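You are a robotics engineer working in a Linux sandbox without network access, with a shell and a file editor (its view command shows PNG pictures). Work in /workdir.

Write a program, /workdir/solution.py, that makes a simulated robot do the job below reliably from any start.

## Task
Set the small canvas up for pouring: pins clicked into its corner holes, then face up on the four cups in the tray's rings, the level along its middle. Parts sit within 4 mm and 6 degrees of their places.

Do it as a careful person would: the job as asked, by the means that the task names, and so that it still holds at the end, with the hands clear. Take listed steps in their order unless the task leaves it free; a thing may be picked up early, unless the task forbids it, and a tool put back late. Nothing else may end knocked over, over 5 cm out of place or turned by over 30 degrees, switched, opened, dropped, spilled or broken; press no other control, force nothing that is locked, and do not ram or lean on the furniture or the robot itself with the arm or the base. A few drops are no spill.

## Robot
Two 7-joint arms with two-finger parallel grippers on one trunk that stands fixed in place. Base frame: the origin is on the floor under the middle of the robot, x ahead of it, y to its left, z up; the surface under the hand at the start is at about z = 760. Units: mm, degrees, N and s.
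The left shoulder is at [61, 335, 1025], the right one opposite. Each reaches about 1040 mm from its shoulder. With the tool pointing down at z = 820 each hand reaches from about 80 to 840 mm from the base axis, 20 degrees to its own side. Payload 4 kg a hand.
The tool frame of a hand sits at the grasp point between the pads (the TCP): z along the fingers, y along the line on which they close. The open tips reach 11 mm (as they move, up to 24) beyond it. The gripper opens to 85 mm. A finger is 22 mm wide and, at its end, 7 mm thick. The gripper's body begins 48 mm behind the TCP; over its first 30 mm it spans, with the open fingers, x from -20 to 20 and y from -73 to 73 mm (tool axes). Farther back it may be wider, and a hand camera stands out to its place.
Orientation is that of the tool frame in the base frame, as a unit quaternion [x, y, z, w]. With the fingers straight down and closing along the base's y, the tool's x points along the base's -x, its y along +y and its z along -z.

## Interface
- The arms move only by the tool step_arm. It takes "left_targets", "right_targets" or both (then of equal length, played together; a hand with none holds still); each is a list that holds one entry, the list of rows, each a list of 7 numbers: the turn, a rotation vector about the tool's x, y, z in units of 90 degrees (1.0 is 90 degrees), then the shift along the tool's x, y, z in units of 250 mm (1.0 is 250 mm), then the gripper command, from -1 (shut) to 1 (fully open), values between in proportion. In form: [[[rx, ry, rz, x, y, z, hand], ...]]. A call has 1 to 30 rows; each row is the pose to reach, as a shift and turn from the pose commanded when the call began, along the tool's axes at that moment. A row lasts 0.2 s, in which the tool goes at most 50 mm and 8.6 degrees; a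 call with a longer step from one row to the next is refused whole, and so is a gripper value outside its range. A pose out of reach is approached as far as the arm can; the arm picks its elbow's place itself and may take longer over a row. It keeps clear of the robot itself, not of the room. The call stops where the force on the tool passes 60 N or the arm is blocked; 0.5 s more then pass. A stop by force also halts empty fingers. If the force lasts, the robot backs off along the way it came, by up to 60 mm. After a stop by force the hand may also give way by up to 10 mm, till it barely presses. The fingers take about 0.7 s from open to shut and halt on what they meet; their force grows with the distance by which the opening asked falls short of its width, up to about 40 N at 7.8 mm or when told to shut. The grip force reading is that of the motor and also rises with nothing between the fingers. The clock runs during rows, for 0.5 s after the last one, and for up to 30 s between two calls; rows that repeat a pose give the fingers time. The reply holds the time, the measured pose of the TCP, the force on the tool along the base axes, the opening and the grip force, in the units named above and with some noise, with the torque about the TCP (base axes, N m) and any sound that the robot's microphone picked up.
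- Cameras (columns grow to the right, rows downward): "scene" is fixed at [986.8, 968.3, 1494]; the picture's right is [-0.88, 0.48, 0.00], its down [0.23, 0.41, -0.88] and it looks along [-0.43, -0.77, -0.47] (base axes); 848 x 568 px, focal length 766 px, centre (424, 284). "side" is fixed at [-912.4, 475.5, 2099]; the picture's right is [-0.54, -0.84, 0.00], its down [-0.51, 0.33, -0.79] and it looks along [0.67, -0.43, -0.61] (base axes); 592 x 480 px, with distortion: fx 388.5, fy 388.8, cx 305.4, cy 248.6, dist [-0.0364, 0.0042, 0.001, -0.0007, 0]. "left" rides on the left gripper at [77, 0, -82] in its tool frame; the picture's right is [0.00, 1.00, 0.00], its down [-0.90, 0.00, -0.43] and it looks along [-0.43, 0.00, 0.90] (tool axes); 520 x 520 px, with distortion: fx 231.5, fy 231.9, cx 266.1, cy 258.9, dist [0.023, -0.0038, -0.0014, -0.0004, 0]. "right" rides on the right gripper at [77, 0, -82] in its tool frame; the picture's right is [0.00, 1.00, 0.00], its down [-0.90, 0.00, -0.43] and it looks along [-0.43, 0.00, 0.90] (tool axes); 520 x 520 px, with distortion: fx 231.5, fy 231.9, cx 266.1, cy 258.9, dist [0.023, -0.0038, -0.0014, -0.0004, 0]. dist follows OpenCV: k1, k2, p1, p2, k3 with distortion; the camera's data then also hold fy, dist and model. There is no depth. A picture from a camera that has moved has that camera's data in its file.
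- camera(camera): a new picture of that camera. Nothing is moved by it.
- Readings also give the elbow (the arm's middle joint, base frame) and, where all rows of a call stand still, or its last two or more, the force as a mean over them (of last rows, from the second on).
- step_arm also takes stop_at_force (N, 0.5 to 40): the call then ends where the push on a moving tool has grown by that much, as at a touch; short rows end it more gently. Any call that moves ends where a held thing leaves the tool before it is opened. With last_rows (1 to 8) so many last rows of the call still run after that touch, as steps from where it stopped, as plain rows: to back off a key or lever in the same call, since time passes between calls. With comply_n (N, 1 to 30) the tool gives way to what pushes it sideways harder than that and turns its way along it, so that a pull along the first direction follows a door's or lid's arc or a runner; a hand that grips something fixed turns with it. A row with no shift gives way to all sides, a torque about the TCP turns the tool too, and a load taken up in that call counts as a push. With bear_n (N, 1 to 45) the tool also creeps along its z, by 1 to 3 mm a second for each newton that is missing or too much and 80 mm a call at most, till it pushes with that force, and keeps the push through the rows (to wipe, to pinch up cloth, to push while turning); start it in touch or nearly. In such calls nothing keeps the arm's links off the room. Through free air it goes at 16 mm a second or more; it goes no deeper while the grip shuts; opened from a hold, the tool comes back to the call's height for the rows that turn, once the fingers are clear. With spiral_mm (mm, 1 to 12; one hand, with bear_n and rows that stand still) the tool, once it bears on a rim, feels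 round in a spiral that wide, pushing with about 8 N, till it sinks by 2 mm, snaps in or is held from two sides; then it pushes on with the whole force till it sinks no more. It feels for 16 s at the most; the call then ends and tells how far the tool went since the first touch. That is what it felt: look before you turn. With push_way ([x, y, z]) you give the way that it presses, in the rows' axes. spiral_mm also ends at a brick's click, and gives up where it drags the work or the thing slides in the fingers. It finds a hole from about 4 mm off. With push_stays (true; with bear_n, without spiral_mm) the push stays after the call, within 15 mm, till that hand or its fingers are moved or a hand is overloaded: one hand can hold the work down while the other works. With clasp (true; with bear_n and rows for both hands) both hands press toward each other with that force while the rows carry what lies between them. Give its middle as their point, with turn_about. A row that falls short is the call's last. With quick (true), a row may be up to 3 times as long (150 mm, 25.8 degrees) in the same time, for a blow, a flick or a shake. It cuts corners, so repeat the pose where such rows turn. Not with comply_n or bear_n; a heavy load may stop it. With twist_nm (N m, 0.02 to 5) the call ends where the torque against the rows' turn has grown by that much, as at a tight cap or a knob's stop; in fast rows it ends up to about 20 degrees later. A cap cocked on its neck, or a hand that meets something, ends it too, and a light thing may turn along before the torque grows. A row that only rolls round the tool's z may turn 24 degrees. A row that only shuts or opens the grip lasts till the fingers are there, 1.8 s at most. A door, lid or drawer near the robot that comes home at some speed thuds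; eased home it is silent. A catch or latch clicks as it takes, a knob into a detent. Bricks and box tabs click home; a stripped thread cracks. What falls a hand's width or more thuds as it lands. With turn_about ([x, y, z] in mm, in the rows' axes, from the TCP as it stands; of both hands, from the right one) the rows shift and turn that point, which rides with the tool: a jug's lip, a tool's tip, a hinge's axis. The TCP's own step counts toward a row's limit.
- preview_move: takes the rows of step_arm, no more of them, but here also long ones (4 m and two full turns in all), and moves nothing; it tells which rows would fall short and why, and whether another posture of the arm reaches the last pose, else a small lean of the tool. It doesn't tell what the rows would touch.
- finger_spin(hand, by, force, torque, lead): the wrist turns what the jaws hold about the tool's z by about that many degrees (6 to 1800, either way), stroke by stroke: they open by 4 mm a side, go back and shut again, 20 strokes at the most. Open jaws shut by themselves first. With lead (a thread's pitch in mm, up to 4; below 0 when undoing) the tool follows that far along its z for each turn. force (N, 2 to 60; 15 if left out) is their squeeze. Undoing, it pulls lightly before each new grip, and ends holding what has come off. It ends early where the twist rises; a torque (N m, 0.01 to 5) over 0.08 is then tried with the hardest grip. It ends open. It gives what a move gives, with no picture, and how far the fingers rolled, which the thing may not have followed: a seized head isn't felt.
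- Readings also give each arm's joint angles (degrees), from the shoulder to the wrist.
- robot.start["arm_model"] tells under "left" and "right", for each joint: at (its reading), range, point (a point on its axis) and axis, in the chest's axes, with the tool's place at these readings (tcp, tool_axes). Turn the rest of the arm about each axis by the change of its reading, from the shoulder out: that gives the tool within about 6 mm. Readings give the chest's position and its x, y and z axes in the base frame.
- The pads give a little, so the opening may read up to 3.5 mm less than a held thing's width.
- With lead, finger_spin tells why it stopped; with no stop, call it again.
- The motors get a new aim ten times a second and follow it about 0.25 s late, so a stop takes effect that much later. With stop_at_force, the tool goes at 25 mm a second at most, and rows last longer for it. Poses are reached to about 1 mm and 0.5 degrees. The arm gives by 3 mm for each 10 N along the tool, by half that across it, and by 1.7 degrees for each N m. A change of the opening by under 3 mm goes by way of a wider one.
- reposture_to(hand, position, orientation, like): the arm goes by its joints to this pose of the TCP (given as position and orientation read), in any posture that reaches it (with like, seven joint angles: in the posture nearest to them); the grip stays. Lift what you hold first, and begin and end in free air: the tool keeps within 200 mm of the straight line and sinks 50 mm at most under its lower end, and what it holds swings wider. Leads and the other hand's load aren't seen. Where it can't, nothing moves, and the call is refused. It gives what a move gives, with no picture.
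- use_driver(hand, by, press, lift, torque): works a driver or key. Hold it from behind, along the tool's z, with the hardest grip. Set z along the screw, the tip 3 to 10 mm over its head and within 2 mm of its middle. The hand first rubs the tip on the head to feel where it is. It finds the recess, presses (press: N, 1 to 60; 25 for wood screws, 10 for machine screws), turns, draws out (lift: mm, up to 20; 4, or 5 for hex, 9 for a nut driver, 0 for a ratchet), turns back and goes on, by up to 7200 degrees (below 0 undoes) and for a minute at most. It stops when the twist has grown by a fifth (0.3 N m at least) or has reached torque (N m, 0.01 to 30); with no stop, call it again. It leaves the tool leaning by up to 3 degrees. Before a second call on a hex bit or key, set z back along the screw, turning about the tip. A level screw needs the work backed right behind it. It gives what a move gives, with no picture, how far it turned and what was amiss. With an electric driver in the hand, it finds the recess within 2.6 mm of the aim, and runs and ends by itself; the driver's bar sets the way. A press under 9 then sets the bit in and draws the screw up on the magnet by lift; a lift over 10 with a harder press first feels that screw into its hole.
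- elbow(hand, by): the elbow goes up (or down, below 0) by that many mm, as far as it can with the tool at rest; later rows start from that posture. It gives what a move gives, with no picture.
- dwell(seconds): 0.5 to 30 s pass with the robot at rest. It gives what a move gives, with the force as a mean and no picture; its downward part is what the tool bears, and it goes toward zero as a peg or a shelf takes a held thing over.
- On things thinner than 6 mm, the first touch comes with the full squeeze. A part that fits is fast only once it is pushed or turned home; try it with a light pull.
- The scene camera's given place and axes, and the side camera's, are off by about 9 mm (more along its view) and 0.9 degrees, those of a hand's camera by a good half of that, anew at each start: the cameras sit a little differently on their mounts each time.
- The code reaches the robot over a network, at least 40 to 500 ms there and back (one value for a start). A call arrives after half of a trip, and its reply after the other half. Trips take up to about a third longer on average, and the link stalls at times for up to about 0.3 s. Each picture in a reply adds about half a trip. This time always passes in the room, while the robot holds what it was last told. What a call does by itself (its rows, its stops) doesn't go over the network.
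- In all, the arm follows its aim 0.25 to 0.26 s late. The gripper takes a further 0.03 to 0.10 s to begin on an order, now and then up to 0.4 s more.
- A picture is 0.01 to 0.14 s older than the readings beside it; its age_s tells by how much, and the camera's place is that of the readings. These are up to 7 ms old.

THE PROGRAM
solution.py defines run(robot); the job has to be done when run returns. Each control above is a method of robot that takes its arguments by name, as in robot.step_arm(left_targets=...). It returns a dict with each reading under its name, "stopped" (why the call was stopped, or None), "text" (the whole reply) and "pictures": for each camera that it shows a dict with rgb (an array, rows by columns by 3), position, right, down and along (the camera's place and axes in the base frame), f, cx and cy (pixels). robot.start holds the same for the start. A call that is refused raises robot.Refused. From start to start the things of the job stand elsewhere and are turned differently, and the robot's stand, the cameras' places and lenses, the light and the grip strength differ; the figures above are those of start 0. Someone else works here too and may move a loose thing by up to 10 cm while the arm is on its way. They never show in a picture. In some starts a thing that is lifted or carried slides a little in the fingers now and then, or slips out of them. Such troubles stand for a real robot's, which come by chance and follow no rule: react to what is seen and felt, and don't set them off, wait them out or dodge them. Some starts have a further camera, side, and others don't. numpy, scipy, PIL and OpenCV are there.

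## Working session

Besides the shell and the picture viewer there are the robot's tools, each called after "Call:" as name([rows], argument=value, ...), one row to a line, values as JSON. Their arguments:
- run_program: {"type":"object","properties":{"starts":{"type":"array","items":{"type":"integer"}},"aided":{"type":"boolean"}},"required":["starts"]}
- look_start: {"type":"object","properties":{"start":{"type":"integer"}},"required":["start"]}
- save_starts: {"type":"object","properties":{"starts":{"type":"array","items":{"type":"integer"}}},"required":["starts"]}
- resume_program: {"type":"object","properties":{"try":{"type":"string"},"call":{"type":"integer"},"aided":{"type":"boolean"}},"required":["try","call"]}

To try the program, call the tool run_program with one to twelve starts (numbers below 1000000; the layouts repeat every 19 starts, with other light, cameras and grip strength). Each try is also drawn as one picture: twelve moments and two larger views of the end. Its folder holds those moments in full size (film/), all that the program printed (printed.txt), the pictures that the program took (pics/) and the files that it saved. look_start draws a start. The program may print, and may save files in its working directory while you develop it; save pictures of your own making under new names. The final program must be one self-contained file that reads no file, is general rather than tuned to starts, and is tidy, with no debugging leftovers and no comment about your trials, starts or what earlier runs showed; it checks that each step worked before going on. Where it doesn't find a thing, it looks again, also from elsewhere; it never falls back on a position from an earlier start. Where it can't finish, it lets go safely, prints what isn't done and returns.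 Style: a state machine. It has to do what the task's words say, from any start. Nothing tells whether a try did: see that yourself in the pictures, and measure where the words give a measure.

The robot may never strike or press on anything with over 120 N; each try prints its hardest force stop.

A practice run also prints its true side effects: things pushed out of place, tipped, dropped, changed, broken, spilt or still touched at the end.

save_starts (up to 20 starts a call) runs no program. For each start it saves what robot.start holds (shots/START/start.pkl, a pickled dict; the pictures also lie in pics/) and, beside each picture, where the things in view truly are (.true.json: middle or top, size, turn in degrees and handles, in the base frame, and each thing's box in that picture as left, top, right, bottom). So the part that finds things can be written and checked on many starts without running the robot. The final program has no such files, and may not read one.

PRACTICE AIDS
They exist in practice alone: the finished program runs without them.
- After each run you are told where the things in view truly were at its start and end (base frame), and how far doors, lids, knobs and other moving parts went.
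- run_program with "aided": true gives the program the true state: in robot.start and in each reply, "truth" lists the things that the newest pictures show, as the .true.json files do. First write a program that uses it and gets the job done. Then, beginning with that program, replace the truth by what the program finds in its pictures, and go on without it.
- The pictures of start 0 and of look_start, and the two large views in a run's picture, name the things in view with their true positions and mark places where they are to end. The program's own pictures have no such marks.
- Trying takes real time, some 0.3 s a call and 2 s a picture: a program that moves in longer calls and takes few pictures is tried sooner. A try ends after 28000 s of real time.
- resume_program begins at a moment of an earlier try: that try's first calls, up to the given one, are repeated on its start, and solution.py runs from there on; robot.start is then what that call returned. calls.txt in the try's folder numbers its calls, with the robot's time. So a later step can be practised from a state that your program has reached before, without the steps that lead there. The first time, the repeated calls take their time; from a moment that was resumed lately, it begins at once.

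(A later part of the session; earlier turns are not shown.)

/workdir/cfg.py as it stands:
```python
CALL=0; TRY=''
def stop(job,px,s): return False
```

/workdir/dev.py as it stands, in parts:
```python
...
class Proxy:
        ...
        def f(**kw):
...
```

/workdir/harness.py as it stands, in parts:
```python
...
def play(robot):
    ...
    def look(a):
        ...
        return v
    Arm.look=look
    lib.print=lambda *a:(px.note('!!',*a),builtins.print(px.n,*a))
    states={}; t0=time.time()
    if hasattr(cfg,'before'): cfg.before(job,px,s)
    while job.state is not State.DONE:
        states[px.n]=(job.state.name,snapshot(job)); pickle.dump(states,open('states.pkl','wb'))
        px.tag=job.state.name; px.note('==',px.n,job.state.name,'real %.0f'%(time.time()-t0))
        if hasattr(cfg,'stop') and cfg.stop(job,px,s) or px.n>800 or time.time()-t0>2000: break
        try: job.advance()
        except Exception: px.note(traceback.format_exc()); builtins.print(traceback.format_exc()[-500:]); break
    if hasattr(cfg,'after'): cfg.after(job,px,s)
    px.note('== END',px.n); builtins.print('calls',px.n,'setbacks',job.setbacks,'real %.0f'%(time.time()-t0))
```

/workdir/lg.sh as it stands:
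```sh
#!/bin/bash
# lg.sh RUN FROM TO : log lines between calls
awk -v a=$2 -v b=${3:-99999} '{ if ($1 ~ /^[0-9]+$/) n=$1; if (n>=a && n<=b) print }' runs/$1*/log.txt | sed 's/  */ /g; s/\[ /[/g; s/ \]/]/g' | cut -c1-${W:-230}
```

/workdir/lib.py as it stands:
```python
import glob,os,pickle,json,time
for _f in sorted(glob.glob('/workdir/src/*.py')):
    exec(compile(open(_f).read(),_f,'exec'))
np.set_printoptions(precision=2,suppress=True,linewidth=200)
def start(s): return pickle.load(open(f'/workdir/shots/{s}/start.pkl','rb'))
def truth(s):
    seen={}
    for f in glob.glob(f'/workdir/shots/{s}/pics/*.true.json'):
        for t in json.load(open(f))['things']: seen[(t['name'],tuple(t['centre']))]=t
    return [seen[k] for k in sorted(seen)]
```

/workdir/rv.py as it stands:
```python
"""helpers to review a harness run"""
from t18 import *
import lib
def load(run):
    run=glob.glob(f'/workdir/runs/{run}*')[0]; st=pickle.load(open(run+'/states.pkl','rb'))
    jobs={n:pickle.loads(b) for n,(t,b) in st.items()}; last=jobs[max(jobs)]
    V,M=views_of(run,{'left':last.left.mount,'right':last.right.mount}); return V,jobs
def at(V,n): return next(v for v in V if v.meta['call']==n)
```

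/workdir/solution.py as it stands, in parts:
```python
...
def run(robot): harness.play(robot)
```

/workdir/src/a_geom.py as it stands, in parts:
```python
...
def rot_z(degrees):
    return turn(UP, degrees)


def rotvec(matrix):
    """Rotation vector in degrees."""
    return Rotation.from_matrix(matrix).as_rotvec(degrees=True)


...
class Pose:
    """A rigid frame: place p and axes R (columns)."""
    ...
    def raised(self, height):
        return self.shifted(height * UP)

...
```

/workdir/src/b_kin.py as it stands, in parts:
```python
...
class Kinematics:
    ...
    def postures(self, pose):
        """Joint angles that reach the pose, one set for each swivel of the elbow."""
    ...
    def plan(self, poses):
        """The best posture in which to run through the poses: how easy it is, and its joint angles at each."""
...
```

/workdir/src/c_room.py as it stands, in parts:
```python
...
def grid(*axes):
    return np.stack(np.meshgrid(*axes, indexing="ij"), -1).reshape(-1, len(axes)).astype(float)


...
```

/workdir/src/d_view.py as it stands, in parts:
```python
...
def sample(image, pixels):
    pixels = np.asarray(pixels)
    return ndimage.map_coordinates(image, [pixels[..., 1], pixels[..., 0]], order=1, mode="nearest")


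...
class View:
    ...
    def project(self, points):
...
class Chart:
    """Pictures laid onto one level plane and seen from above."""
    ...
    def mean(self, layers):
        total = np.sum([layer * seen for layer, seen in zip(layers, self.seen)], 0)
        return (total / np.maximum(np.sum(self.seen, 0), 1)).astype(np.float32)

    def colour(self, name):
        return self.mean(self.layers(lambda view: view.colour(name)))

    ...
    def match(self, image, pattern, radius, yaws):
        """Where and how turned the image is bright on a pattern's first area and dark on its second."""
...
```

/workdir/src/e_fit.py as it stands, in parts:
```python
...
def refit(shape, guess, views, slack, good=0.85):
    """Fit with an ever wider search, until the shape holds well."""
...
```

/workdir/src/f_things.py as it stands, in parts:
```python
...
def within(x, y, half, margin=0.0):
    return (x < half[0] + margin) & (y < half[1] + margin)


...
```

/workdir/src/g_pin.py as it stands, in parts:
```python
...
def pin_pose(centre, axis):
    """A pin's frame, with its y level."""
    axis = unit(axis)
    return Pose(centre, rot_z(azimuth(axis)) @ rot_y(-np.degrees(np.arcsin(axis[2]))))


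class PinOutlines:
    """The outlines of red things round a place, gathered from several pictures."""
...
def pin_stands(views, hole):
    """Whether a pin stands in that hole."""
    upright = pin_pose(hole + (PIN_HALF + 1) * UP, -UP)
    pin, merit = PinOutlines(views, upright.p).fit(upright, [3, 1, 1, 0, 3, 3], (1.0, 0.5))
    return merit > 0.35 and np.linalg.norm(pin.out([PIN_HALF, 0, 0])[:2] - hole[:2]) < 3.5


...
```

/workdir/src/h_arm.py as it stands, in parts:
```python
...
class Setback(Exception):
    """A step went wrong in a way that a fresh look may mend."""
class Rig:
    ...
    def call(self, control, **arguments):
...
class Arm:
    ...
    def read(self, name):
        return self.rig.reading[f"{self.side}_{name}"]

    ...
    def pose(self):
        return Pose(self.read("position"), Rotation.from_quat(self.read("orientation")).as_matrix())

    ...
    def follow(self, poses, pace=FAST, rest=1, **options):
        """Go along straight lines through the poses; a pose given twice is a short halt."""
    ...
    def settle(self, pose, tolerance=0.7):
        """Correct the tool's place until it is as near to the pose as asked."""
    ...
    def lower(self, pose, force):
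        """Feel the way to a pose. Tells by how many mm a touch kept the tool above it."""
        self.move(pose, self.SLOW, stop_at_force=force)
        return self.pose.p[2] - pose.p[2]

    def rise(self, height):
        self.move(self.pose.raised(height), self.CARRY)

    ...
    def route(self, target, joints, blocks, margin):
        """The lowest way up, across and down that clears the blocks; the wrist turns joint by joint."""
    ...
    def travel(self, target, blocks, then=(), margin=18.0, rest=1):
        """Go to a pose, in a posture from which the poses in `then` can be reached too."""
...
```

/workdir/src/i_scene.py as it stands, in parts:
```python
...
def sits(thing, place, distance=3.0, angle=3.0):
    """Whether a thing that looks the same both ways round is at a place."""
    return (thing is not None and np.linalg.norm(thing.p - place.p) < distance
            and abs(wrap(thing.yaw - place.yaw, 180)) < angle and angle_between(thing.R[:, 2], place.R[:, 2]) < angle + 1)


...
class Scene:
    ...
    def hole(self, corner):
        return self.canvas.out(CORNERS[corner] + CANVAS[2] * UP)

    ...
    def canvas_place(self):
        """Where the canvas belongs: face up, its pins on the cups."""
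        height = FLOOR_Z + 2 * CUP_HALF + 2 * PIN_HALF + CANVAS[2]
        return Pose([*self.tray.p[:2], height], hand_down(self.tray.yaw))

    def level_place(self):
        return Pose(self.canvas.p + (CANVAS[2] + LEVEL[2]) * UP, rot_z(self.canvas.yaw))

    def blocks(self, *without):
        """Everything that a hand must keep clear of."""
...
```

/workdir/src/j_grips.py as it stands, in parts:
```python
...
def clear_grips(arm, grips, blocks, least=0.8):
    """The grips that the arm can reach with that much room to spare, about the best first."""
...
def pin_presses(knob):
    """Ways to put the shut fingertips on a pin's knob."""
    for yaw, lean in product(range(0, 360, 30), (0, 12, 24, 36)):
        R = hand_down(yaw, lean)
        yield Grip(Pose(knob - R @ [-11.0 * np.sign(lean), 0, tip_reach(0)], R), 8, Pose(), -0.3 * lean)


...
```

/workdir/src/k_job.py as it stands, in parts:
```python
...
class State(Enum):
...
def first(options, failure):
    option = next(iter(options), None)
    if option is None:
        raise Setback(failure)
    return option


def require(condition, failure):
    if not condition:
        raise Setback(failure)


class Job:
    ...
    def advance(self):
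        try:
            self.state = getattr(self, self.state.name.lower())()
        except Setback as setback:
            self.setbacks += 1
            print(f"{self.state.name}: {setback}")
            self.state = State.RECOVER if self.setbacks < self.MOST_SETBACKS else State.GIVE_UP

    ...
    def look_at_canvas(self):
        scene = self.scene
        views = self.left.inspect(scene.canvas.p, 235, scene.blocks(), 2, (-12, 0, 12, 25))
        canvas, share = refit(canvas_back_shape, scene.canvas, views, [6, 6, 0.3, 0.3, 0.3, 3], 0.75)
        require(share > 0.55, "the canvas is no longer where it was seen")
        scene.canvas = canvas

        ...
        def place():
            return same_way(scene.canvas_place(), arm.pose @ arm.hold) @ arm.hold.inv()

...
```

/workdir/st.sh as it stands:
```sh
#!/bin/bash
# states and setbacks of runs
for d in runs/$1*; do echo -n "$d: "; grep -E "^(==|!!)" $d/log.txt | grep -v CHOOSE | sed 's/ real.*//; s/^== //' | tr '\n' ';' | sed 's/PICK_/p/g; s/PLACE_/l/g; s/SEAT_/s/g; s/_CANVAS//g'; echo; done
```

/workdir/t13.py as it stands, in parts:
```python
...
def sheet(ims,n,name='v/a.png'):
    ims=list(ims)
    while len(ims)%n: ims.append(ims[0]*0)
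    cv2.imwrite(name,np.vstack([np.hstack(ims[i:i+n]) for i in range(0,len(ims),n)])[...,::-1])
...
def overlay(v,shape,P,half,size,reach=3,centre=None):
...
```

```bash
cd /workdir; cat > ed.py <<'E'
class F:
    def __init__(s,n):
        import glob; s.p=glob.glob(f'/workdir/src/{n}*')[0]; s.s=open(s.p).read()
    def r(s,a,b,n=1):
        assert a in s.s,('missing',a[:70]); assert n!=1 or s.s.count(a)==1,('many',a[:70]); s.s=s.s.replace(a,b); return s
    def b(s,a,b,new):
        i=s.s.index(a); j=s.s.index(b,i) if b else len(s.s); s.s=s.s[:i]+new+s.s[j:]; return s
    def __enter__(s): return s
    def __exit__(s,t,*a):
        if t is None: open(s.p,'w').write(s.s)
E
python - <<'E'
from ed import F
with F('00') as f: f.r("from dataclasses","from collections import Counter\nfrom dataclasses")
with F('b') as f:
    f.r('''"""The best posture in which to run through the poses: how easy it is, and its joint angles at each."""''','''"""The best posture in which to run through the poses: how easy it is, and its joint angles at each.

        The robot picks its elbow's place itself, so the ease falls if any place of it straightens the wrist.
        """''')
    f.r("        best = int(np.argmax(ease))\n","        ease -= 2.5 * max(0.0, 20 - sets[..., 5].min())\n        best = int(np.argmax(ease))\n")
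with F('f') as f: f.r("CUP_HALF, CUP_TOP, CUP_RIM = 25.5, 20.5, 29.0\n","CUP_HALF, CUP_TOP, CUP_RIM = 25.5, 20.5, 29.0\nSEAT_Z = FLOOR_Z + 47.2                                # the sunken bottoms of the cups in the rings\n").r("for support in (FLOOR_Z + 2 * CUP_HALF, BOARD_Z)","for support in (SEAT_Z, BOARD_Z)")
with F('i') as f: f.r("        height = FLOOR_Z + 2 * CUP_HALF + 2 * PIN_HALF + CANVAS[2]\n        return Pose([*self.tray.p[:2], height],","        return Pose([*self.tray.p[:2], SEAT_Z + 2 * PIN_HALF + CANVAS[2]],")
with F('g') as f:
    f.b("def pin_stands","def pin_block",'''def pin_gap(views, hole):
    """How far the head of a pin in that hole stands above the wood; None if there is no pin."""
    home = pin_pose(hole + PIN_HALF * UP, -UP)
    pin, merit = PinOutlines(views, home.p).fit(home.raised(1), [3, 1, 1, 0, 3, 3], (1.0, 0.5))
    stands = merit > 0.35 and np.linalg.norm(pin.out([PIN_HALF, 0, 0])[:2] - hole[:2]) < 3.5
    return pin.p[2] - home.p[2] if stands else None


''')
with F('h') as f:
    f.r("return self.held is not None and abs(self.width - self.grasp_width) < 3.5","return self.held is not None and self.width > self.opening + 2")
    f.r('''slipped out of the {self.side} hand")
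''','''slipped out of the {self.side} hand")
        if self.held and abs(self.width - self.grasp_width) > 3:
            self.grasp_width = self.width
            raise Setback(f"the {self.held} has shifted in the {self.side} hand")
''')
    f.b("        joints = postures[0]\n","    def look(self)",'''        joints = postures[0]
        for _ in range(3):
            if abs(self.joints[0]) > 100:
                self.untwist(blocks)
            self.follow(self.route(target, joints, blocks, margin), self.CARRY if self.held else self.FAST, rest)
            distance, angle = self.pose.gap(target)
            if distance < 8 and angle < 2 and (self.joints[5] > 0 or joints[5] < 45):
                return
            self.untwist(blocks)
        raise Setback(f"the {self.side} arm fell short of {np.round(target.p)}")

    def untwist(self, blocks):
        """Go home and take the plain elbow-up posture there."""
        joints = self.kin.plan([self.home])[1][0]
        self.rise(max(0.0, self.home.p[2] - self.pose.p[2]))
        for last_try in (False, True):
            try:
                self.rig.call("reposture_to", hand=self.side, position=self.home.p.tolist(),
                              orientation=Rotation.from_matrix(self.home.R).as_quat().tolist(), like=joints.tolist())
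                return
            except Setback:
                if not last_try:
                    self.follow(self.route(self.home, joints, blocks, 30), self.CARRY)

''')
with F('k') as f:
    f.r("    MOST_SETBACKS = 6\n","    MOST_SETBACKS, MOST_VISITS = 8, 20\n")
    f.r("        self.setbacks = 0\n","        self.setbacks, self.visits = 0, Counter()\n")
    f.r('''    def advance(self):
''','''    def advance(self):
        self.visits[self.state] += 1
        if self.state is not State.CHOOSE and self.visits[self.state] > self.MOST_VISITS:
            self.state = State.GIVE_UP
''')
    f.r("if pin_stands(views, scene.hole(corner))}","if pin_gap(views, scene.hole(corner)) is not None}")
    f.r('''        if not sits(scene.canvas, scene.canvas_place()):
            return State.REGRIP_CANVAS
        return State.FINISH if sits(scene.level, scene.level_place()) else State.PICK_LEVEL
''','''        if not sits(scene.canvas, scene.canvas_place(), self.tolerance(State.REGRIP_CANVAS)):
            return State.REGRIP_CANVAS
        if not sits(scene.level, scene.level_place(), self.tolerance(State.LAY_LEVEL)):
            return State.PICK_LEVEL
        return State.FINISH

    def tolerance(self, state):
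        """How far off its place a thing may be left: well within what the task allows, unless that has failed twice."""
        return 2.5 if self.visits[state] < 2 else 4.0
''')
    f.r('''        require(share > 0.55, "the canvas is no longer where it was seen")
        scene.canvas = canvas
''','''        require(share > 0.55, "the canvas is no longer where it was seen")
        scene.canvas = canvas
        return views
''')
    f.b("        corner = min(scene.filled - self.clicked)","    # ------------------------------------------------------------ cups",'''        corner = min(scene.filled - self.clicked)
        gap = pin_gap(self.look_at_canvas(), scene.hole(corner))
        require(gap is not None, "the pin isn't in its hole")
        knob = scene.hole(corner) + (2 * PIN_HALF + gap) * UP
        press = first(clear_grips(arm, pin_presses(knob + 4 * UP), scene.blocks(), -2), "the pin's knob is out of reach").tool
        arm.opening = 0.0
        arm.travel(press.raised(15), scene.blocks(), then=[press])
        arm.settle(press.raised(5), 1.0)
        snaps = self.rig.snaps
        arm.lower(press.raised(-30), 18)
        arm.rise(45)
        if self.rig.snaps == snaps:
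            gap = pin_gap(self.look_at_canvas(), scene.hole(corner))
            require(gap is not None and gap < 1.5, "the pin doesn't click home")
        self.clicked.add(corner)
        return State.CHOOSE

''')
    f.r("        for height in (8, 4):","        for height in (12, 7):")
    f.r("place().raised(22), scene","place().raised(26), scene")
    f.r('''require(arm.lower(place().raised(-3), 1.5) < 6, "something is in the way of the canvas")''','''require(arm.lower(place().raised(-3), 1.5) < 9, "something is in the way of the canvas")''')
    f.r("for height in (25, 55))","for height in (30, 60))")
E
sed -i 's/px.n>800 or time.time()-t0>2000/px.n>750 or time.time()-t0>1800/' harness.py; python -c "import lib"
```

```text
(no output)
```

Call:
run_program(starts=[3,6,1,5], aided=true)

```text
start 3: the program ran to its end; ended at 499 s after 282 calls; force stops 0; side effects: small canvas on the floor; push pin on the floor; push pin on the floor; picture: runs/021_start3/film.png
truly, at the start (base frame, mm): drip tray middle [620.0, 50.0, 776.0], turned -90.0 degrees; riser cup middle [527.0, -166.0, 793.0], turned -142.0 degrees; riser cup middle [544.0, -350.0, 790.0], turned -96.0 degrees; riser cup middle [696.0, -156.0, 793.0], turned -133.0 degrees; riser cup middle [729.0, -341.0, 791.0], turned -52.0 degrees; small canvas middle [670.0, 326.0, 777.0], turned 93.0 degrees; pocket level middle [386.0, -33.0, 769.0], turned -103.0 degrees; giant push pin middle [450.0, 277.0, 777.0], turned -1.0 degrees; giant push pin middle [419.0, 472.0, 769.0], turned 49.0 degrees; giant push pin middle [535.0, 332.0, 777.0], turned -126.0 degrees; giant push pin middle [461.0, -33.0, 777.0], turned -30.0 degrees; blue work board middle [585.0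, 50.0, 764.0], turned -90.0 degrees; cork block middle [485.0, 310.0, 776.0], turned -90.0 degrees; teal paint bottle middle [874.0, 142.0, 870.0], turned -91.0 degrees; gold paint bottle middle [873.0, 97.0, 870.0], turned -91.0 degrees; cream paint bottle middle [874.0, 53.0, 870.0], turned -91.0 degrees
truly, at the end (base frame, mm): drip tray middle [620.0, 50.0, 776.0], turned -90.0 degrees; riser cup middle [527.0, -166.0, 793.0], turned -142.0 degrees; riser cup middle [544.0, -350.0, 790.0], turned -96.0 degrees; riser cup middle [696.0, -156.0, 793.0], turned -133.0 degrees; riser cup middle [729.0, -341.0, 791.0], turned -52.0 degrees; small canvas middle [-151.0, 516.0, 24.0], turned 79.0 degrees; pocket level middle [386.0, -33.0, 769.0], turned -103.0 degrees; giant push pin middle [450.0, 277.0, 777.0], turned -1.0 degrees; giant push pin middle [452.0, 98.0, 777.0], turned 96.0 degrees; blue work board middle [585.0, 50.0, 764.0], turned -90.0 degrees; cork block middle [485.0, 310.0, 776.0], turned -90.0 degrees; gold paint bottle middle [873.0, 97.0, 870.0], turned -91.0 degrees; teal paint bottle middle [874.0, 142.0, 870.0], turned -91.0 degrees
139 SEAT_PIN: the pin has shifted in the left hand
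162 SURVEY: the canvas isn't in sight
183 SURVEY: the canvas isn't in sight
204 SURVEY: the canvas isn't in sight
225 SURVEY: the canvas isn't in sight
246 SURVEY: the canvas isn't in sight
268 SURVEY: the canvas isn't in sight
280 SURVEY: the left arm stopped in row 3 (left hand): the held thing left the tool; the commanded pose is now the measured one
281 While letting go: the pin has slipped out of the left hand
282 Not done: pins in the canvas, cups in the rings, canvas on the cups, level on the canvas
calls 282 setbacks 8 real 456

start 6: the program ran to its end; ended at 955 s after 462 calls; force stops 0; side effects: none; picture: runs/021_start6/film.png
truly, at the start (base frame, mm): drip tray middle [605.0, -3.0, 776.0], turned -90.0 degrees; riser cup middle [444.0, -1.0, 793.0], turned 98.0 degrees; riser cup middle [488.0, -323.0, 793.0], turned -28.0 degrees; riser cup middle [663.0, -216.0, 793.0], turned 113.0 degrees; riser cup middle [680.0, -420.0, 785.0], turned -58.0 degrees; small canvas middle [682.0, 238.0, 777.0], turned -5.0 degrees; pocket level middle [420.0, -147.0, 783.0], turned -84.0 degrees; giant push pin middle [399.0, 175.0, 771.0], turned 73.0 degrees; giant push pin middle [457.0, 379.0, 774.0], turned -176.0 degrees; giant push pin middle [419.0, 85.0, 777.0], turned -45.0 degrees; giant push pin middle [510.0, 207.0, 777.0], turned -170.0 degrees; cork block middle [472.0, 258.0, 776.0], turned -90.0 degrees; blue work board middle [570.0, -2.0, 764.0], turned -90.0 degrees
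truly, at the end (base frame, mm): drip tray middle [605.0, -3.0, 776.0], turned -90.0 degrees; riser cup middle [666.0, 82.0, 797.0], turned 68.0 degrees; riser cup middle [546.0, 85.0, 797.0], turned -28.0 degrees; riser cup middle [665.0, -88.0, 797.0], turned 113.0 degrees; riser cup middle [544.0, -87.0, 797.0], turned -58.0 degrees; small canvas middle [606.0, -3.0, 855.0], turned -91.0 degrees; pocket level middle [606.0, -3.0, 879.0], turned -91.0 degrees; giant push pin middle [545.0, -88.0, 839.0], turned -162.0 degrees; giant push pin middle [667.0, 82.0, 839.0], turned -55.0 degrees; giant push pin middle [547.0, 83.0, 839.0], turned 122.0 degrees; cork block middle [472.0, 258.0, 776.0], turned -90.0 degrees; pour stand leaflet middle [579.0, 672.0, 893.0], turned -57.0 degrees
truly, parts that move: teal paint bottle nozzle turns from 0 (shut) to 180 (open) degrees: 0 at the start, 0 to 0 on the way, 0 at the end; dark blue paint bottle nozzle turns from 0 (shut) to 180 (open) degrees: 0 at the start, 0 to 0 on the way, 0 at the end
462 The canvas is set up for pouring.
calls 462 setbacks 0 real 708

start 1: the program ran to its end; ended at 755 s after 429 calls; force stops 0; side effects: none; picture: runs/021_start1/film.png
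truly, at the start (base frame, mm): drip tray middle [620.0, -100.0, 776.0], turned -90.0 degrees; riser cup middle [567.0, -297.0, 793.0], turned 16.0 degrees; riser cup middle [460.0, -202.0, 793.0], turned 4.0 degrees; riser cup middle [711.0, -291.0, 793.0], turned 96.0 degrees; riser cup middle [740.0, -469.0, 792.0], turned 103.0 degrees; small canvas middle [645.0, 173.0, 777.0], turned -90.0 degrees; pocket level middle [599.0, -424.0, 783.0], turned 34.0 degrees; giant push pin middle [429.0, -59.0, 777.0], turned 161.0 degrees; giant push pin middle [404.0, -59.0, 769.0], turned -167.0 degrees; giant push pin middle [410.0, 157.0, 771.0], turned -75.0 degrees; giant push pin middle [434.0, 249.0, 777.0], turned -112.0 degrees; cork block middle [485.0, 160.0, 776.0], turned -90.0 degrees; blue work board middle [585.0, -100.0, 764.0], turned -90.0 degrees; teal paint bottle middle [874.0, -8.0, 870.0], turned -91.0 degrees; gold paint bottle middle [873.0, -53.0, 870.0], turned -91.0 degrees; cream paint bottle middle [874.0, -97.0, 870.0], turned -91.0 degrees
truly, at the end (base frame, mm): drip tray middle [620.0, -100.0, 776.0], turned -90.0 degrees; riser cup middle [679.0, -185.0, 797.0], turned 16.0 degrees; riser cup middle [679.0, -14.0, 797.0], turned 5.0 degrees; riser cup middle [560.0, -14.0, 797.0], turned 99.0 degrees; riser cup middle [560.0, -187.0, 797.0], turned 59.0 degrees; small canvas middle [620.0, -100.0, 855.0], turned -90.0 degrees; pocket level middle [619.0, -100.0, 879.0], turned 89.0 degrees; giant push pin middle [560.0, -14.0, 839.0], turned 15.0 degrees; giant push pin middle [560.0, -185.0, 839.0], turned -86.0 degrees; pour stand leaflet middle [578.0, 542.0, 893.0], turned -59.0 degrees; cork block middle [485.0, 160.0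, 776.0], turned -90.0 degrees
truly, parts that move: dryer switch slides from 0 (shut) to 16 (open) mm: -0 at the start, -0 to -0 on the way, -0 at the end; dark blue paint bottle nozzle turns from 0 (shut) to 180 (open) degrees: 0 at the start, 0 to 0 on the way, 0 at the end
351 PICK_LEVEL: the level is no longer where it was seen
378 PICK_LEVEL: the level is no longer where it was seen
429 The canvas is set up for pouring.
calls 429 setbacks 2 real 621

start 5: the program ran to its end; ended at 762 s after 381 calls; force stops 0; side effects: none; picture: runs/021_start5/film.png
truly, at the start (base frame, mm): drip tray middle [670.0, 50.0, 776.0], turned -90.0 degrees; riser cup middle [452.0, 1.0, 790.0], turned 37.0 degrees; riser cup middle [640.0, -212.0, 793.0], turned -5.0 degrees; riser cup middle [756.0, -145.0, 793.0], turned -23.0 degrees; riser cup middle [730.0, -271.0, 793.0], turned -116.0 degrees; small canvas middle [704.0, 358.0, 777.0], turned 12.0 degrees; pocket level middle [507.0, -288.0, 783.0], turned -170.0 degrees; giant push pin middle [516.0, 414.0, 777.0], turned -71.0 degrees; giant push pin middle [466.0, 182.0, 773.0], turned -90.0 degrees; giant push pin middle [638.0, 214.0, 777.0], turned 46.0 degrees; giant push pin middle [461.0, 221.0, 771.0], turned -132.0 degrees; cork block middle [535.0, 310.0, 776.0], turned -90.0 degrees; blue work board middle [635.0, 50.0, 764.0], turned -90.0 degrees
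truly, at the end (base frame, mm): drip tray middle [670.0, 50.0, 776.0], turned -90.0 degrees; riser cup middle [452.0, 1.0, 790.0], turned 37.0 degrees; riser cup middle [640.0, -212.0, 793.0], turned -5.0 degrees; riser cup middle [756.0, -145.0, 793.0], turned -23.0 degrees; riser cup middle [730.0, -271.0, 793.0], turned -116.0 degrees; small canvas middle [703.0, 357.0, 777.0], turned 13.0 degrees; pocket level middle [507.0, -288.0, 783.0], turned -170.0 degrees; giant push pin middle [517.0, 413.0, 777.0], turned -69.0 degrees; giant push pin middle [774.0, 435.0, 793.0], turned 1.0 degrees; giant push pin middle [633.0, 280.0, 793.0], turned 177.0 degrees; giant push pin middle [800.0, 318.0, 794.0], turned -101.0 degrees; cork block middle [535.0, 310.0, 776.0], turned -90.0 degrees; pour stand leaflet middle [636.0, 705.0, 893.0], turned -58.0 degrees
174 PICK_PIN: the fingers don't get round the pin
204 PICK_PIN: the fingers have no room round the pin
233 PICK_PIN: the fingers have no room round the pin
262 PICK_PIN: the fingers have no room round the pin
291 PICK_PIN: the fingers have no room round the pin
321 PICK_PIN: the pin is no longer where it was seen
350 PICK_PIN: the fingers have no room round the pin
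379 PICK_PIN: the fingers have no room round the pin
381 Not done: pins in the canvas, cups in the rings, canvas on the cups, level on the canvas
calls 381 setbacks 8 real 625
```

```bash
cd /workdir; ./st.sh 021_start3 | cut -c1-200; W=260 ./lg.sh 021_start3 122 146; W=200 ./lg.sh 021_start1 346 351
```

```text
runs/021_start3: 0 SURVEY;49 pPIN;63 sPIN;77 pPIN;91 sPIN;108 pPIN;121 sPIN;!! sPIN: the pin has shifted in the left hand;139 RECOVER;141 SURVEY;!! SURVEY: the canvas isn't in sight;162 RECOVER;163 SU
122 step l 16 t240 [563.1 331.3 870.8] yaw73 z43 F [-0.2 -0.3 0.1] w 16.1 31.8 [-15 45 15 93 -55 72 -20] 
123 step l 15 t244 [621.2 308.5 931.2] yaw20 z0 F [0.1 -0.2 0.2] w 16.1 31.6 [13 40 21 71 -14 71 -12] 
124 camera left #36 SEAT_PIN
 T held pin err(own axes) [0.18 -1.52 0.35] true yaw/tilt 115.0 46 mine <625.9 310.2 906.1 y-159.9 e-44.9 z44.9>
125 step l 12 t247 [617.1 375.4 908.6] yaw-25 z15 F [0.3 0.3 0.3] w 16.1 31.9 [-12 39 2 78 -19 63 48] 
126 step l 11 t250 [614.3 424.8 892.6] yaw-60 z25 F [-0.2 -0.2 0.] w 16.1 31.7 [-30 40 -11 84 -22 54 94] 
127 camera left #37 SEAT_PIN
 T held pin err(own axes) [0.33 -1.19 -0.2] true yaw/tilt 40.0 21 mine <621.9 411.7 872.0 y119.7 e-70.1 z70.1>
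 > refit canvas_back_shape from <670.8 326.6 777.3 y92.9 e0.1 z0.1> [<671.1 326.4 777.4 y92.9 e0.1 z0.1> 0.84]
128 step l 16 t254 [583.6 292.6 847.6] yaw-60 z45 F [0. -0. -0.] w 16.1 32.2 [-41 47 -32 106 -45 30 119] 
129 camera left #38 SEAT_PIN
 T held pin err(own axes) [0.37 -1.16 0.3] true yaw/tilt 42.0 4 mine <594.2 274.2 833.4 y-169.4 e-89.8 z89.9>
 > refit held_pin_shape from <594.2 274.2 833.4 y-169.4 e-89.8 z89.9> [<594.2 273.9 833.5 y138.1 e-89.4 z89.4> 0.93]
 > fit <lambda> from <671.1 326.4 777.4 y92.9 e0.1 z0.1> [<670.9 325.8 777.4 y92.9 e0.1 z0.1> 0.85]
130 step l 2 t255 [604.1 255.5 844.8] yaw-60 z45 F [-0.2 0.2 -0.3] w 16.1 32.4 [-37 49 -34 105 -47 26 118] 
131 step l 3 t256 [603.6 256.2 829.8] yaw-60 z46 F [-0.4 0. -0.9] w 16.1 32.1 [-38 52 -35 105 -47 24 120] 
132 step l 2 t257 [606. 256.9 827.4] yaw-60 z45 F [-0.2 0.1 0.] w 16.1 31.8 [-37 52 -34 105 -47 25 119] 
133 step l 2 t258 [604.1 255.6 828.2] yaw-60 z45 F [0.2 -0.2 1.1] w 16.1 31.8 [-37 51 -34 105 -47 24 119] 
134 step l 2 t259 [604.2 255.7 828.2] yaw-60 z45 F [-0.4 -0.3 -0.9] w 16.1 31.8 [-37 51 -34 105 -47 24 119] 
135 step l 2 t260 [604. 256.7 827.5] yaw-60 z46 F [0.5 -0.5 -0.5] w 16.1 31.7 [-38 52 -35 105 -47 24 120] 
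136 step l 2 t261 [605.1 256.1 827.5] yaw-60 z46 F [-0.3 0.7 -0.6] w 16.1 31.7 [-38 52 -35 105 -47 24 120] 
137 step l 2 t262 [604.5 256.7 827.4] yaw-60 z45 F [-0.1 0.2 -0.3] w 16.1 31.8 [-37 52 -34 105 -47 24 119] 
138 step l 3 t263 [604.5 256.5 823.3] yaw-60 z45 F [0.4 0.6 -1.7] w 16.1 32.1 [-37 52 -35 105 -47 24 120] 2 : as much as was asked 
139 step l 3 t271 [599.6 256.6 812.6] yaw-60 z49 F [-0.1 0.6 7.7] w 11.9 31.9 [-43 58 -41 107 -48 19 126] 3 : it sank and bears again, or is held from two sides {'went': [-4.7, 0.4, -5.9]}
!! SEAT_PIN: the pin has shifted in the left hand
== 139 RECOVER real 207
140 step l 3 t272 [600.2 256. 863.] yaw-60 z49 F [0.2 -0.1 -1.3] w 11.9 32.0 [-42 50 -39 107 -46 26 119] 
141 step r 3 t273 [400.8 -409.9 1058.4] yaw0 z0 F [-0.3 0.4 0.2] w 85.1 0.0 [-20 7 -8 97 1 76 12] 
== 141 SURVEY real 209
142 step l 16 t277 [493.1 338.3 967.8] yaw-36 z25 F [-0.1 -0.7 -1.] w 11.9 31.8 [-29 22 -14 101 -23 60 67] 
143 step l 15 t281 [400. 410.9 1060.7] yaw0 z0 F [-0.3 0.5 -1.5] w 11.9 31.6 [-17 6 -4 97 1 77 13] 
144 step r 3 t282 [400.6 -410.2 1059.9] yaw0 z0 F [0.7 -0.8 -0.2] w 85.1 0.0 [-20 6 -8 97 1 77 12] 
145 step l 6 t284 [454.4 402.3 1059.9] yaw-0 z5 F [0.5 -0.4 -1.6] w 11.9 31.6 [-16 9 -5 94 0 72 11] 
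146 camera left #39 SURVEY
 T held pin err(own axes) [-2.14 0.11 -0.59] true yaw/tilt 98.0 47 mine <462.0 402.1 1035.3 y-180.0 e-50.0 z50.0>
346 camera left #87 CHECK
 > refit canvas_face_shape from <620.2 -100.1 854.3 y89.5 e0.2 z179.8> [<620.3 -100.0 854.2 y89.6 e-0.0 z180.0> 0.97]
== 346 CHOOSE real 507
== 346 PICK_LEVEL real 507
347 step l 12 t620 [398.5 410.1 1058.1] yaw-0 z0 F [-0.5 -0.1 0.1] w 50.5 0.0 [13 6 30 99 -3 76 17] 
348 step r 7 t622 [544.4 -425.7 915.5] yaw0 z0 F [0.8 -0.2 -0.5] w 36.2 0.0 [-11 32 0 88 0 60 11] 
349 camera right #88 PICK_LEVEL
350 step r 15 t626 [602.5 -418.4 926.8] yaw60 z25 F [0.3 -0.3 0.2] w 36.2 0.1 [0 48 -5 61 25 87 51] 
351 camera right #89 PICK_LEVEL
 > find_level None
 > find_level None
!! PICK_LEVEL: the level is no longer where it was seen
== 351 RECOVER real 514
```

View /workdir/runs/021_start3/film.png

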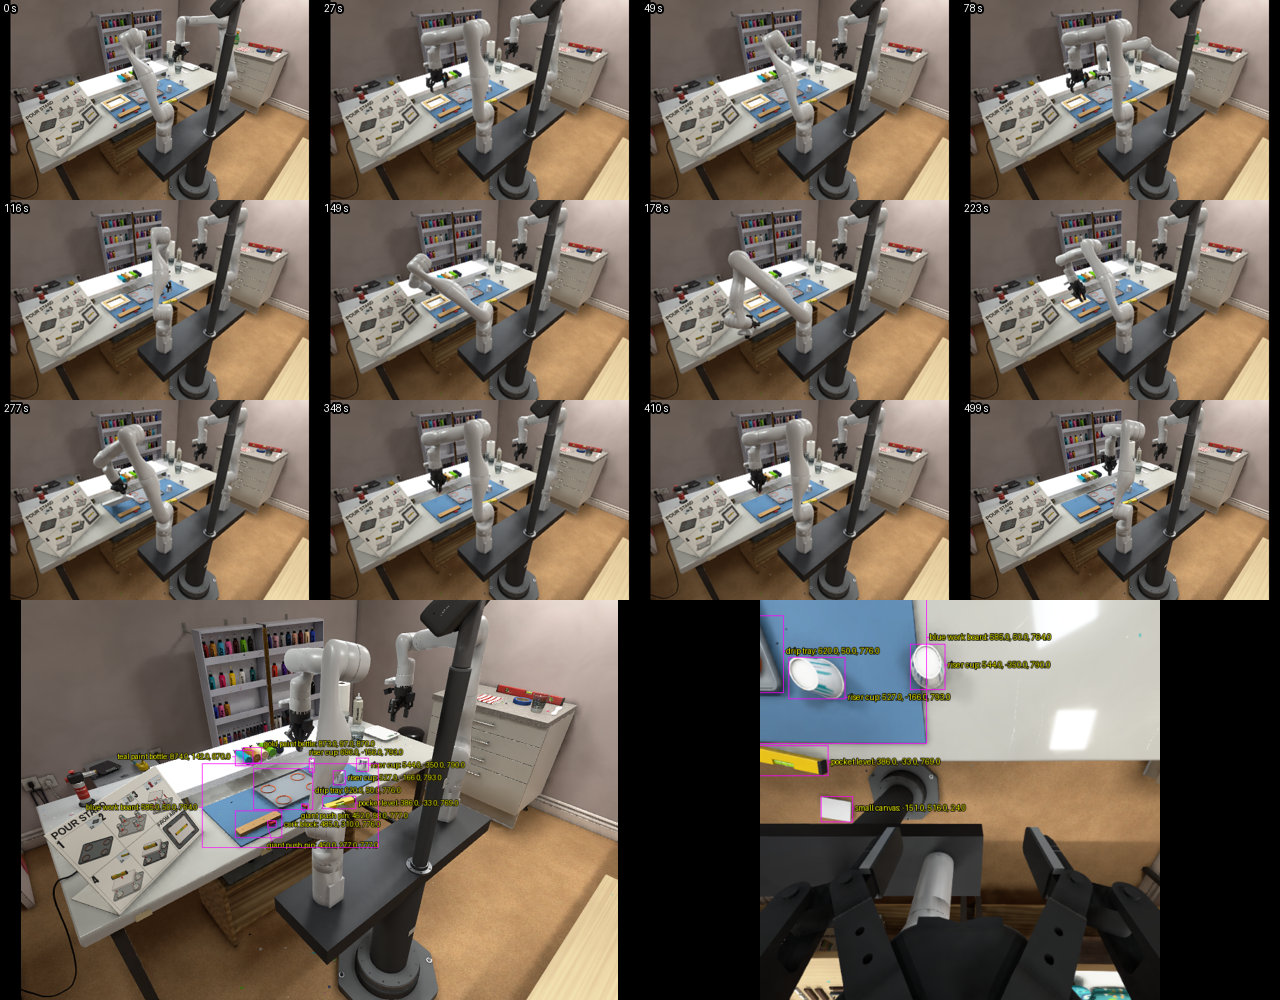

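```bash
cd /workdir; cat > t34.py <<'E'
from rv import *
ims=[]; res=[]
for run in('021_start3','021_start1','021_start6','021_start5','018_start0','018_start2'):
    V,J=load(run)
    for v in V:
        if v.tag=='SEAT_PIN' and v.tool.p[2]<860:
            n=v.meta['call']; j=J[max(k for k in J if k<n)]; P=v.tool@j.left.hold
            t=min((t for t in v.meta['truth'] if t['name'].endswith('pin')),key=lambda t:np.linalg.norm(t['centre']-P.p))
            F,q=refit(held_pin_shape,P,[v],[.5,1.5,2,0,3,5],.85); d=P.inv()@F
            print(run,n,'w',v.meta['width'],'true',(P.R.T@(t['centre']-P.out([6,0,0]))).round(1),'tilt',t['tilt'],'| fit',(d.out([6,0,0])-[6,0,0]).round(1),rotvec(d.R).round(1)[1:],'%.2f'%q)
            if run[:3]=='021' and len(ims)<10: ims.append(overlay(v,held_pin_shape,F,36,300))
sheet(ims[-10:],5)
E
python t34.py; grep -h -B1 "went" runs/021*/log.txt runs/018*/log.txt | cut -c1-4 | tr '\n' ' '
```

```text
021_start3 70 w 16.3 true [ 0.1 -0.2  0.1] tilt 1 | fit [-0.1  0.2 -0.4] [-0.3  0.4] 1.00
021_start3 100 w 16.7 true [-0.7 -0.9  0.7] tilt 7 | fit [-0.  -0.4  0.4] [ 5.3 -1.8] 1.00
021_start3 129 w 16.1 true [ 0.3 -1.2  0.2] tilt 4 | fit [-0.1 -0.6 -0.2] [-0.4 -2.9] 1.00
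021_start1 73 w 16.5 true [ 1.9 -0.7 -0.1] tilt 1 | fit [-0.   0.   0.1] [-0.3 -0.3] 1.00
021_start1 107 w 16.4 true [-0.7 -0.2  0. ] tilt 1 | fit [-0.5  0.1 -0.1] [ 2.6 -0. ] 1.00
021_start1 134 w 16.5 true [ 1.7  0.2 -1. ] tilt 2 | fit [-0.1 -0.2 -0.9] [-0.1 -1.6] 1.00
021_start1 188 w 16.4 true [ 0.7  0.3 -0.4] tilt 2 | fit [-0.   0.4 -0.3] [-0.6  0.9] 1.00
021_start6 73 w 16.6 true [ 1.2 -0.2 -0.3] tilt 1 | fit [ 0.  -0.1 -0.5] [ 0.2 -1.2] 1.00
021_start6 119 w 17.0 true [ 0.6 -1.2 -0.3] tilt 1 | fit [-0.1 -0.2 -0.2] [-1.1 -1.2] 1.00
021_start6 172 w 16.3 true [-0.4  0.5 -0.4] tilt 1 | fit [-0.2 -0.2 -0.3] [-1.6 -1.8] 0.93
021_start6 224 w 16.9 true [0.2 0.8 0.4] tilt 2 | fit [-0.1  0.6  0.3] [-0.3  1.2] 1.00
021_start5 72 w 16.4 true [ 0.5 -0.4  0.3] tilt 1 | fit [-0.1 -0.  -0.3] [-0.4 -0.1] 1.00
021_start5 104 w 16.6 true [-0.4 -0.6  0.5] tilt 1 | fit [-0.1 -0.2  0. ] [-0.6 -1. ] 1.00
021_start5 156 w 16.1 true [-0.   0.4  0.3] tilt 0 | fit [-0.1  0.1 -0.2] [-0.9  0.3] 1.00
018_start0 70 w 16.5 true [-0.3  0.4  0.3] tilt 0 | fit [-0.1  0.  -0.1] [-1.4 -0.3] 1.00
018_start0 105 w 17.0 true [-0.6  0.1  0.3] tilt 1 | fit [-0.1 -0.3 -0.1] [-1.6 -0.2] 0.78
018_start0 157 w 16.8 true [ 0.1 -0.1  0.4] tilt 1 | fit [-0.1  0.  -0.2] [-0.5  0.3] 1.00
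018_start0 206 w 16.4 true [ 1.3 -0.5 -0.5] tilt 1 | fit [-0.  -0.3 -0.6] [ 0.1 -0.8] 1.00
018_start2 74 w 16.2 true [ 0.6 -0.9  0.1] tilt 2 | fit [-0.1 -0.2  0.5] [ 0.6 -0.6] 1.00
018_start2 113 w 16.4 true [ 0.2 -0.1 -0.3] tilt 1 | fit [-0.2  0.2  0.1] [-1.2  0.3] 1.00
018_start2 166 w 16.5 true [ 0.2 -0.7  0.7] tilt 1 | fit [-0.1 -0.1  0.3] [-0.5 -0.6] 0.96
018_start2 197 w 16.8 true [0.6 0.5 0.6] tilt 1 | fit [-0.1  0.4  0.8] [-0.7  0.9] 1.00
138  139  
```

View /workdir/v/a.png

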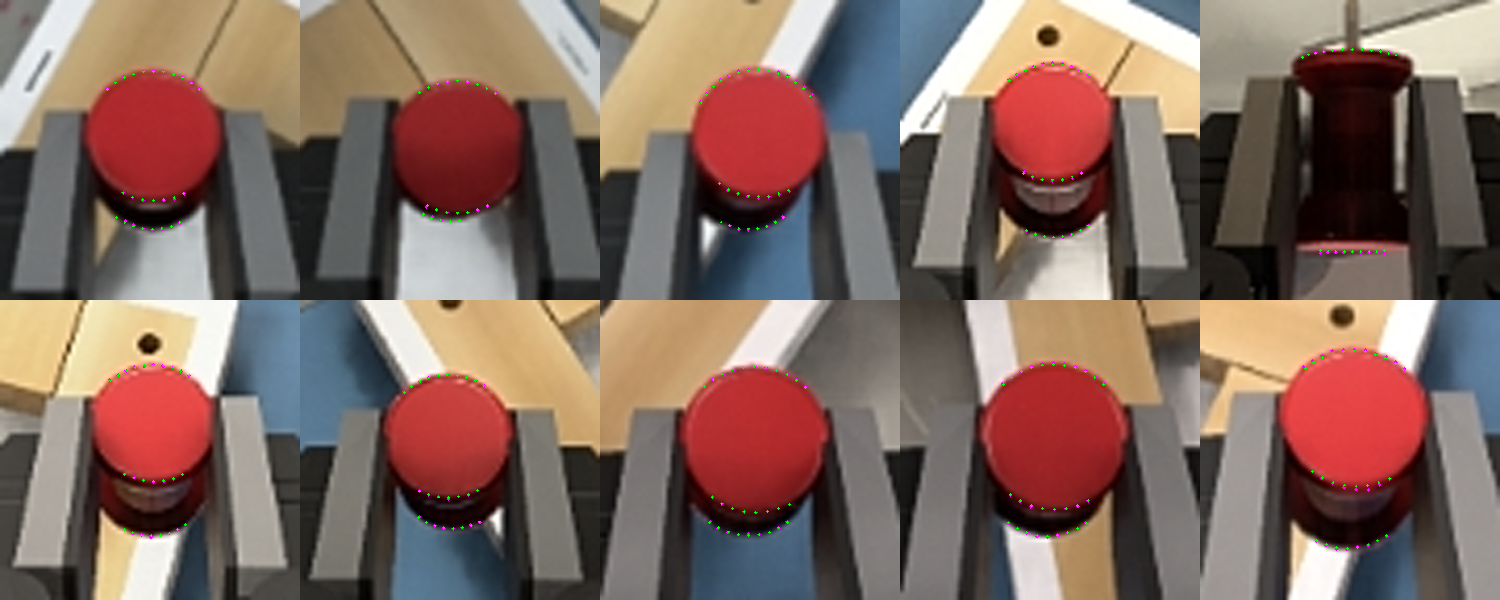

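```bash
cd /workdir; cat > t35.py <<'E'
from rv import *
V,J=load('021_start1'); ims=[]
vs=[v for v in V if v.tag=='PICK_LEVEL']
P=Pose([599,-424,783],rot_z(34))
for k in(0,2,4):
    w=vs[k:k+2]
    def bar(x, y): return within(x, y, [70, 11]), within(x, y, [90, 36]) & ~within(x, y, [76, 24])
    ch=Chart(w,783,centre=P.p[:2],half=(120,120)); sc,g=ch.match(ch.colour('yellow'),bar,100,range(0,180,4)); F,q=fit(level_shape,g,w,[8,6,.5,.3,1,2],(12,6,3,2))
    vial=grid(range(-16,17,4),[0],[9])
    print(sc,g.p,g.yaw,F.p,F.yaw,q,[sample(v.colour("green"), v.project(F.out(vial))).mean() for v in w])
    ims+=[overlay(v,level_shape,F,110,330) for v in w]
sheet(ims,3)
E
python t35.py
```

```text
0.31981542706489563 [ 591.5 -429.   783. ] 36.0 [ 598.11 -424.96  782.92] 33.79917123102677 0.5374622941017151 [np.float32(0.1274872), np.float32(0.76421595)]
0.346495121717453 [ 594.  -426.5  783. ] 36.0 [ 597.81 -424.02  783.22] 34.41270139545028 0.5853778123855591 [np.float32(0.6435582), np.float32(0.61434054)]
0.37101951241493225 [ 594.  -426.5  783. ] 36.0 [ 597.95 -424.32  783.4 ] 34.35781070433288 0.5113768577575684 [np.float32(0.69787335), np.float32(0.8204111)]
```

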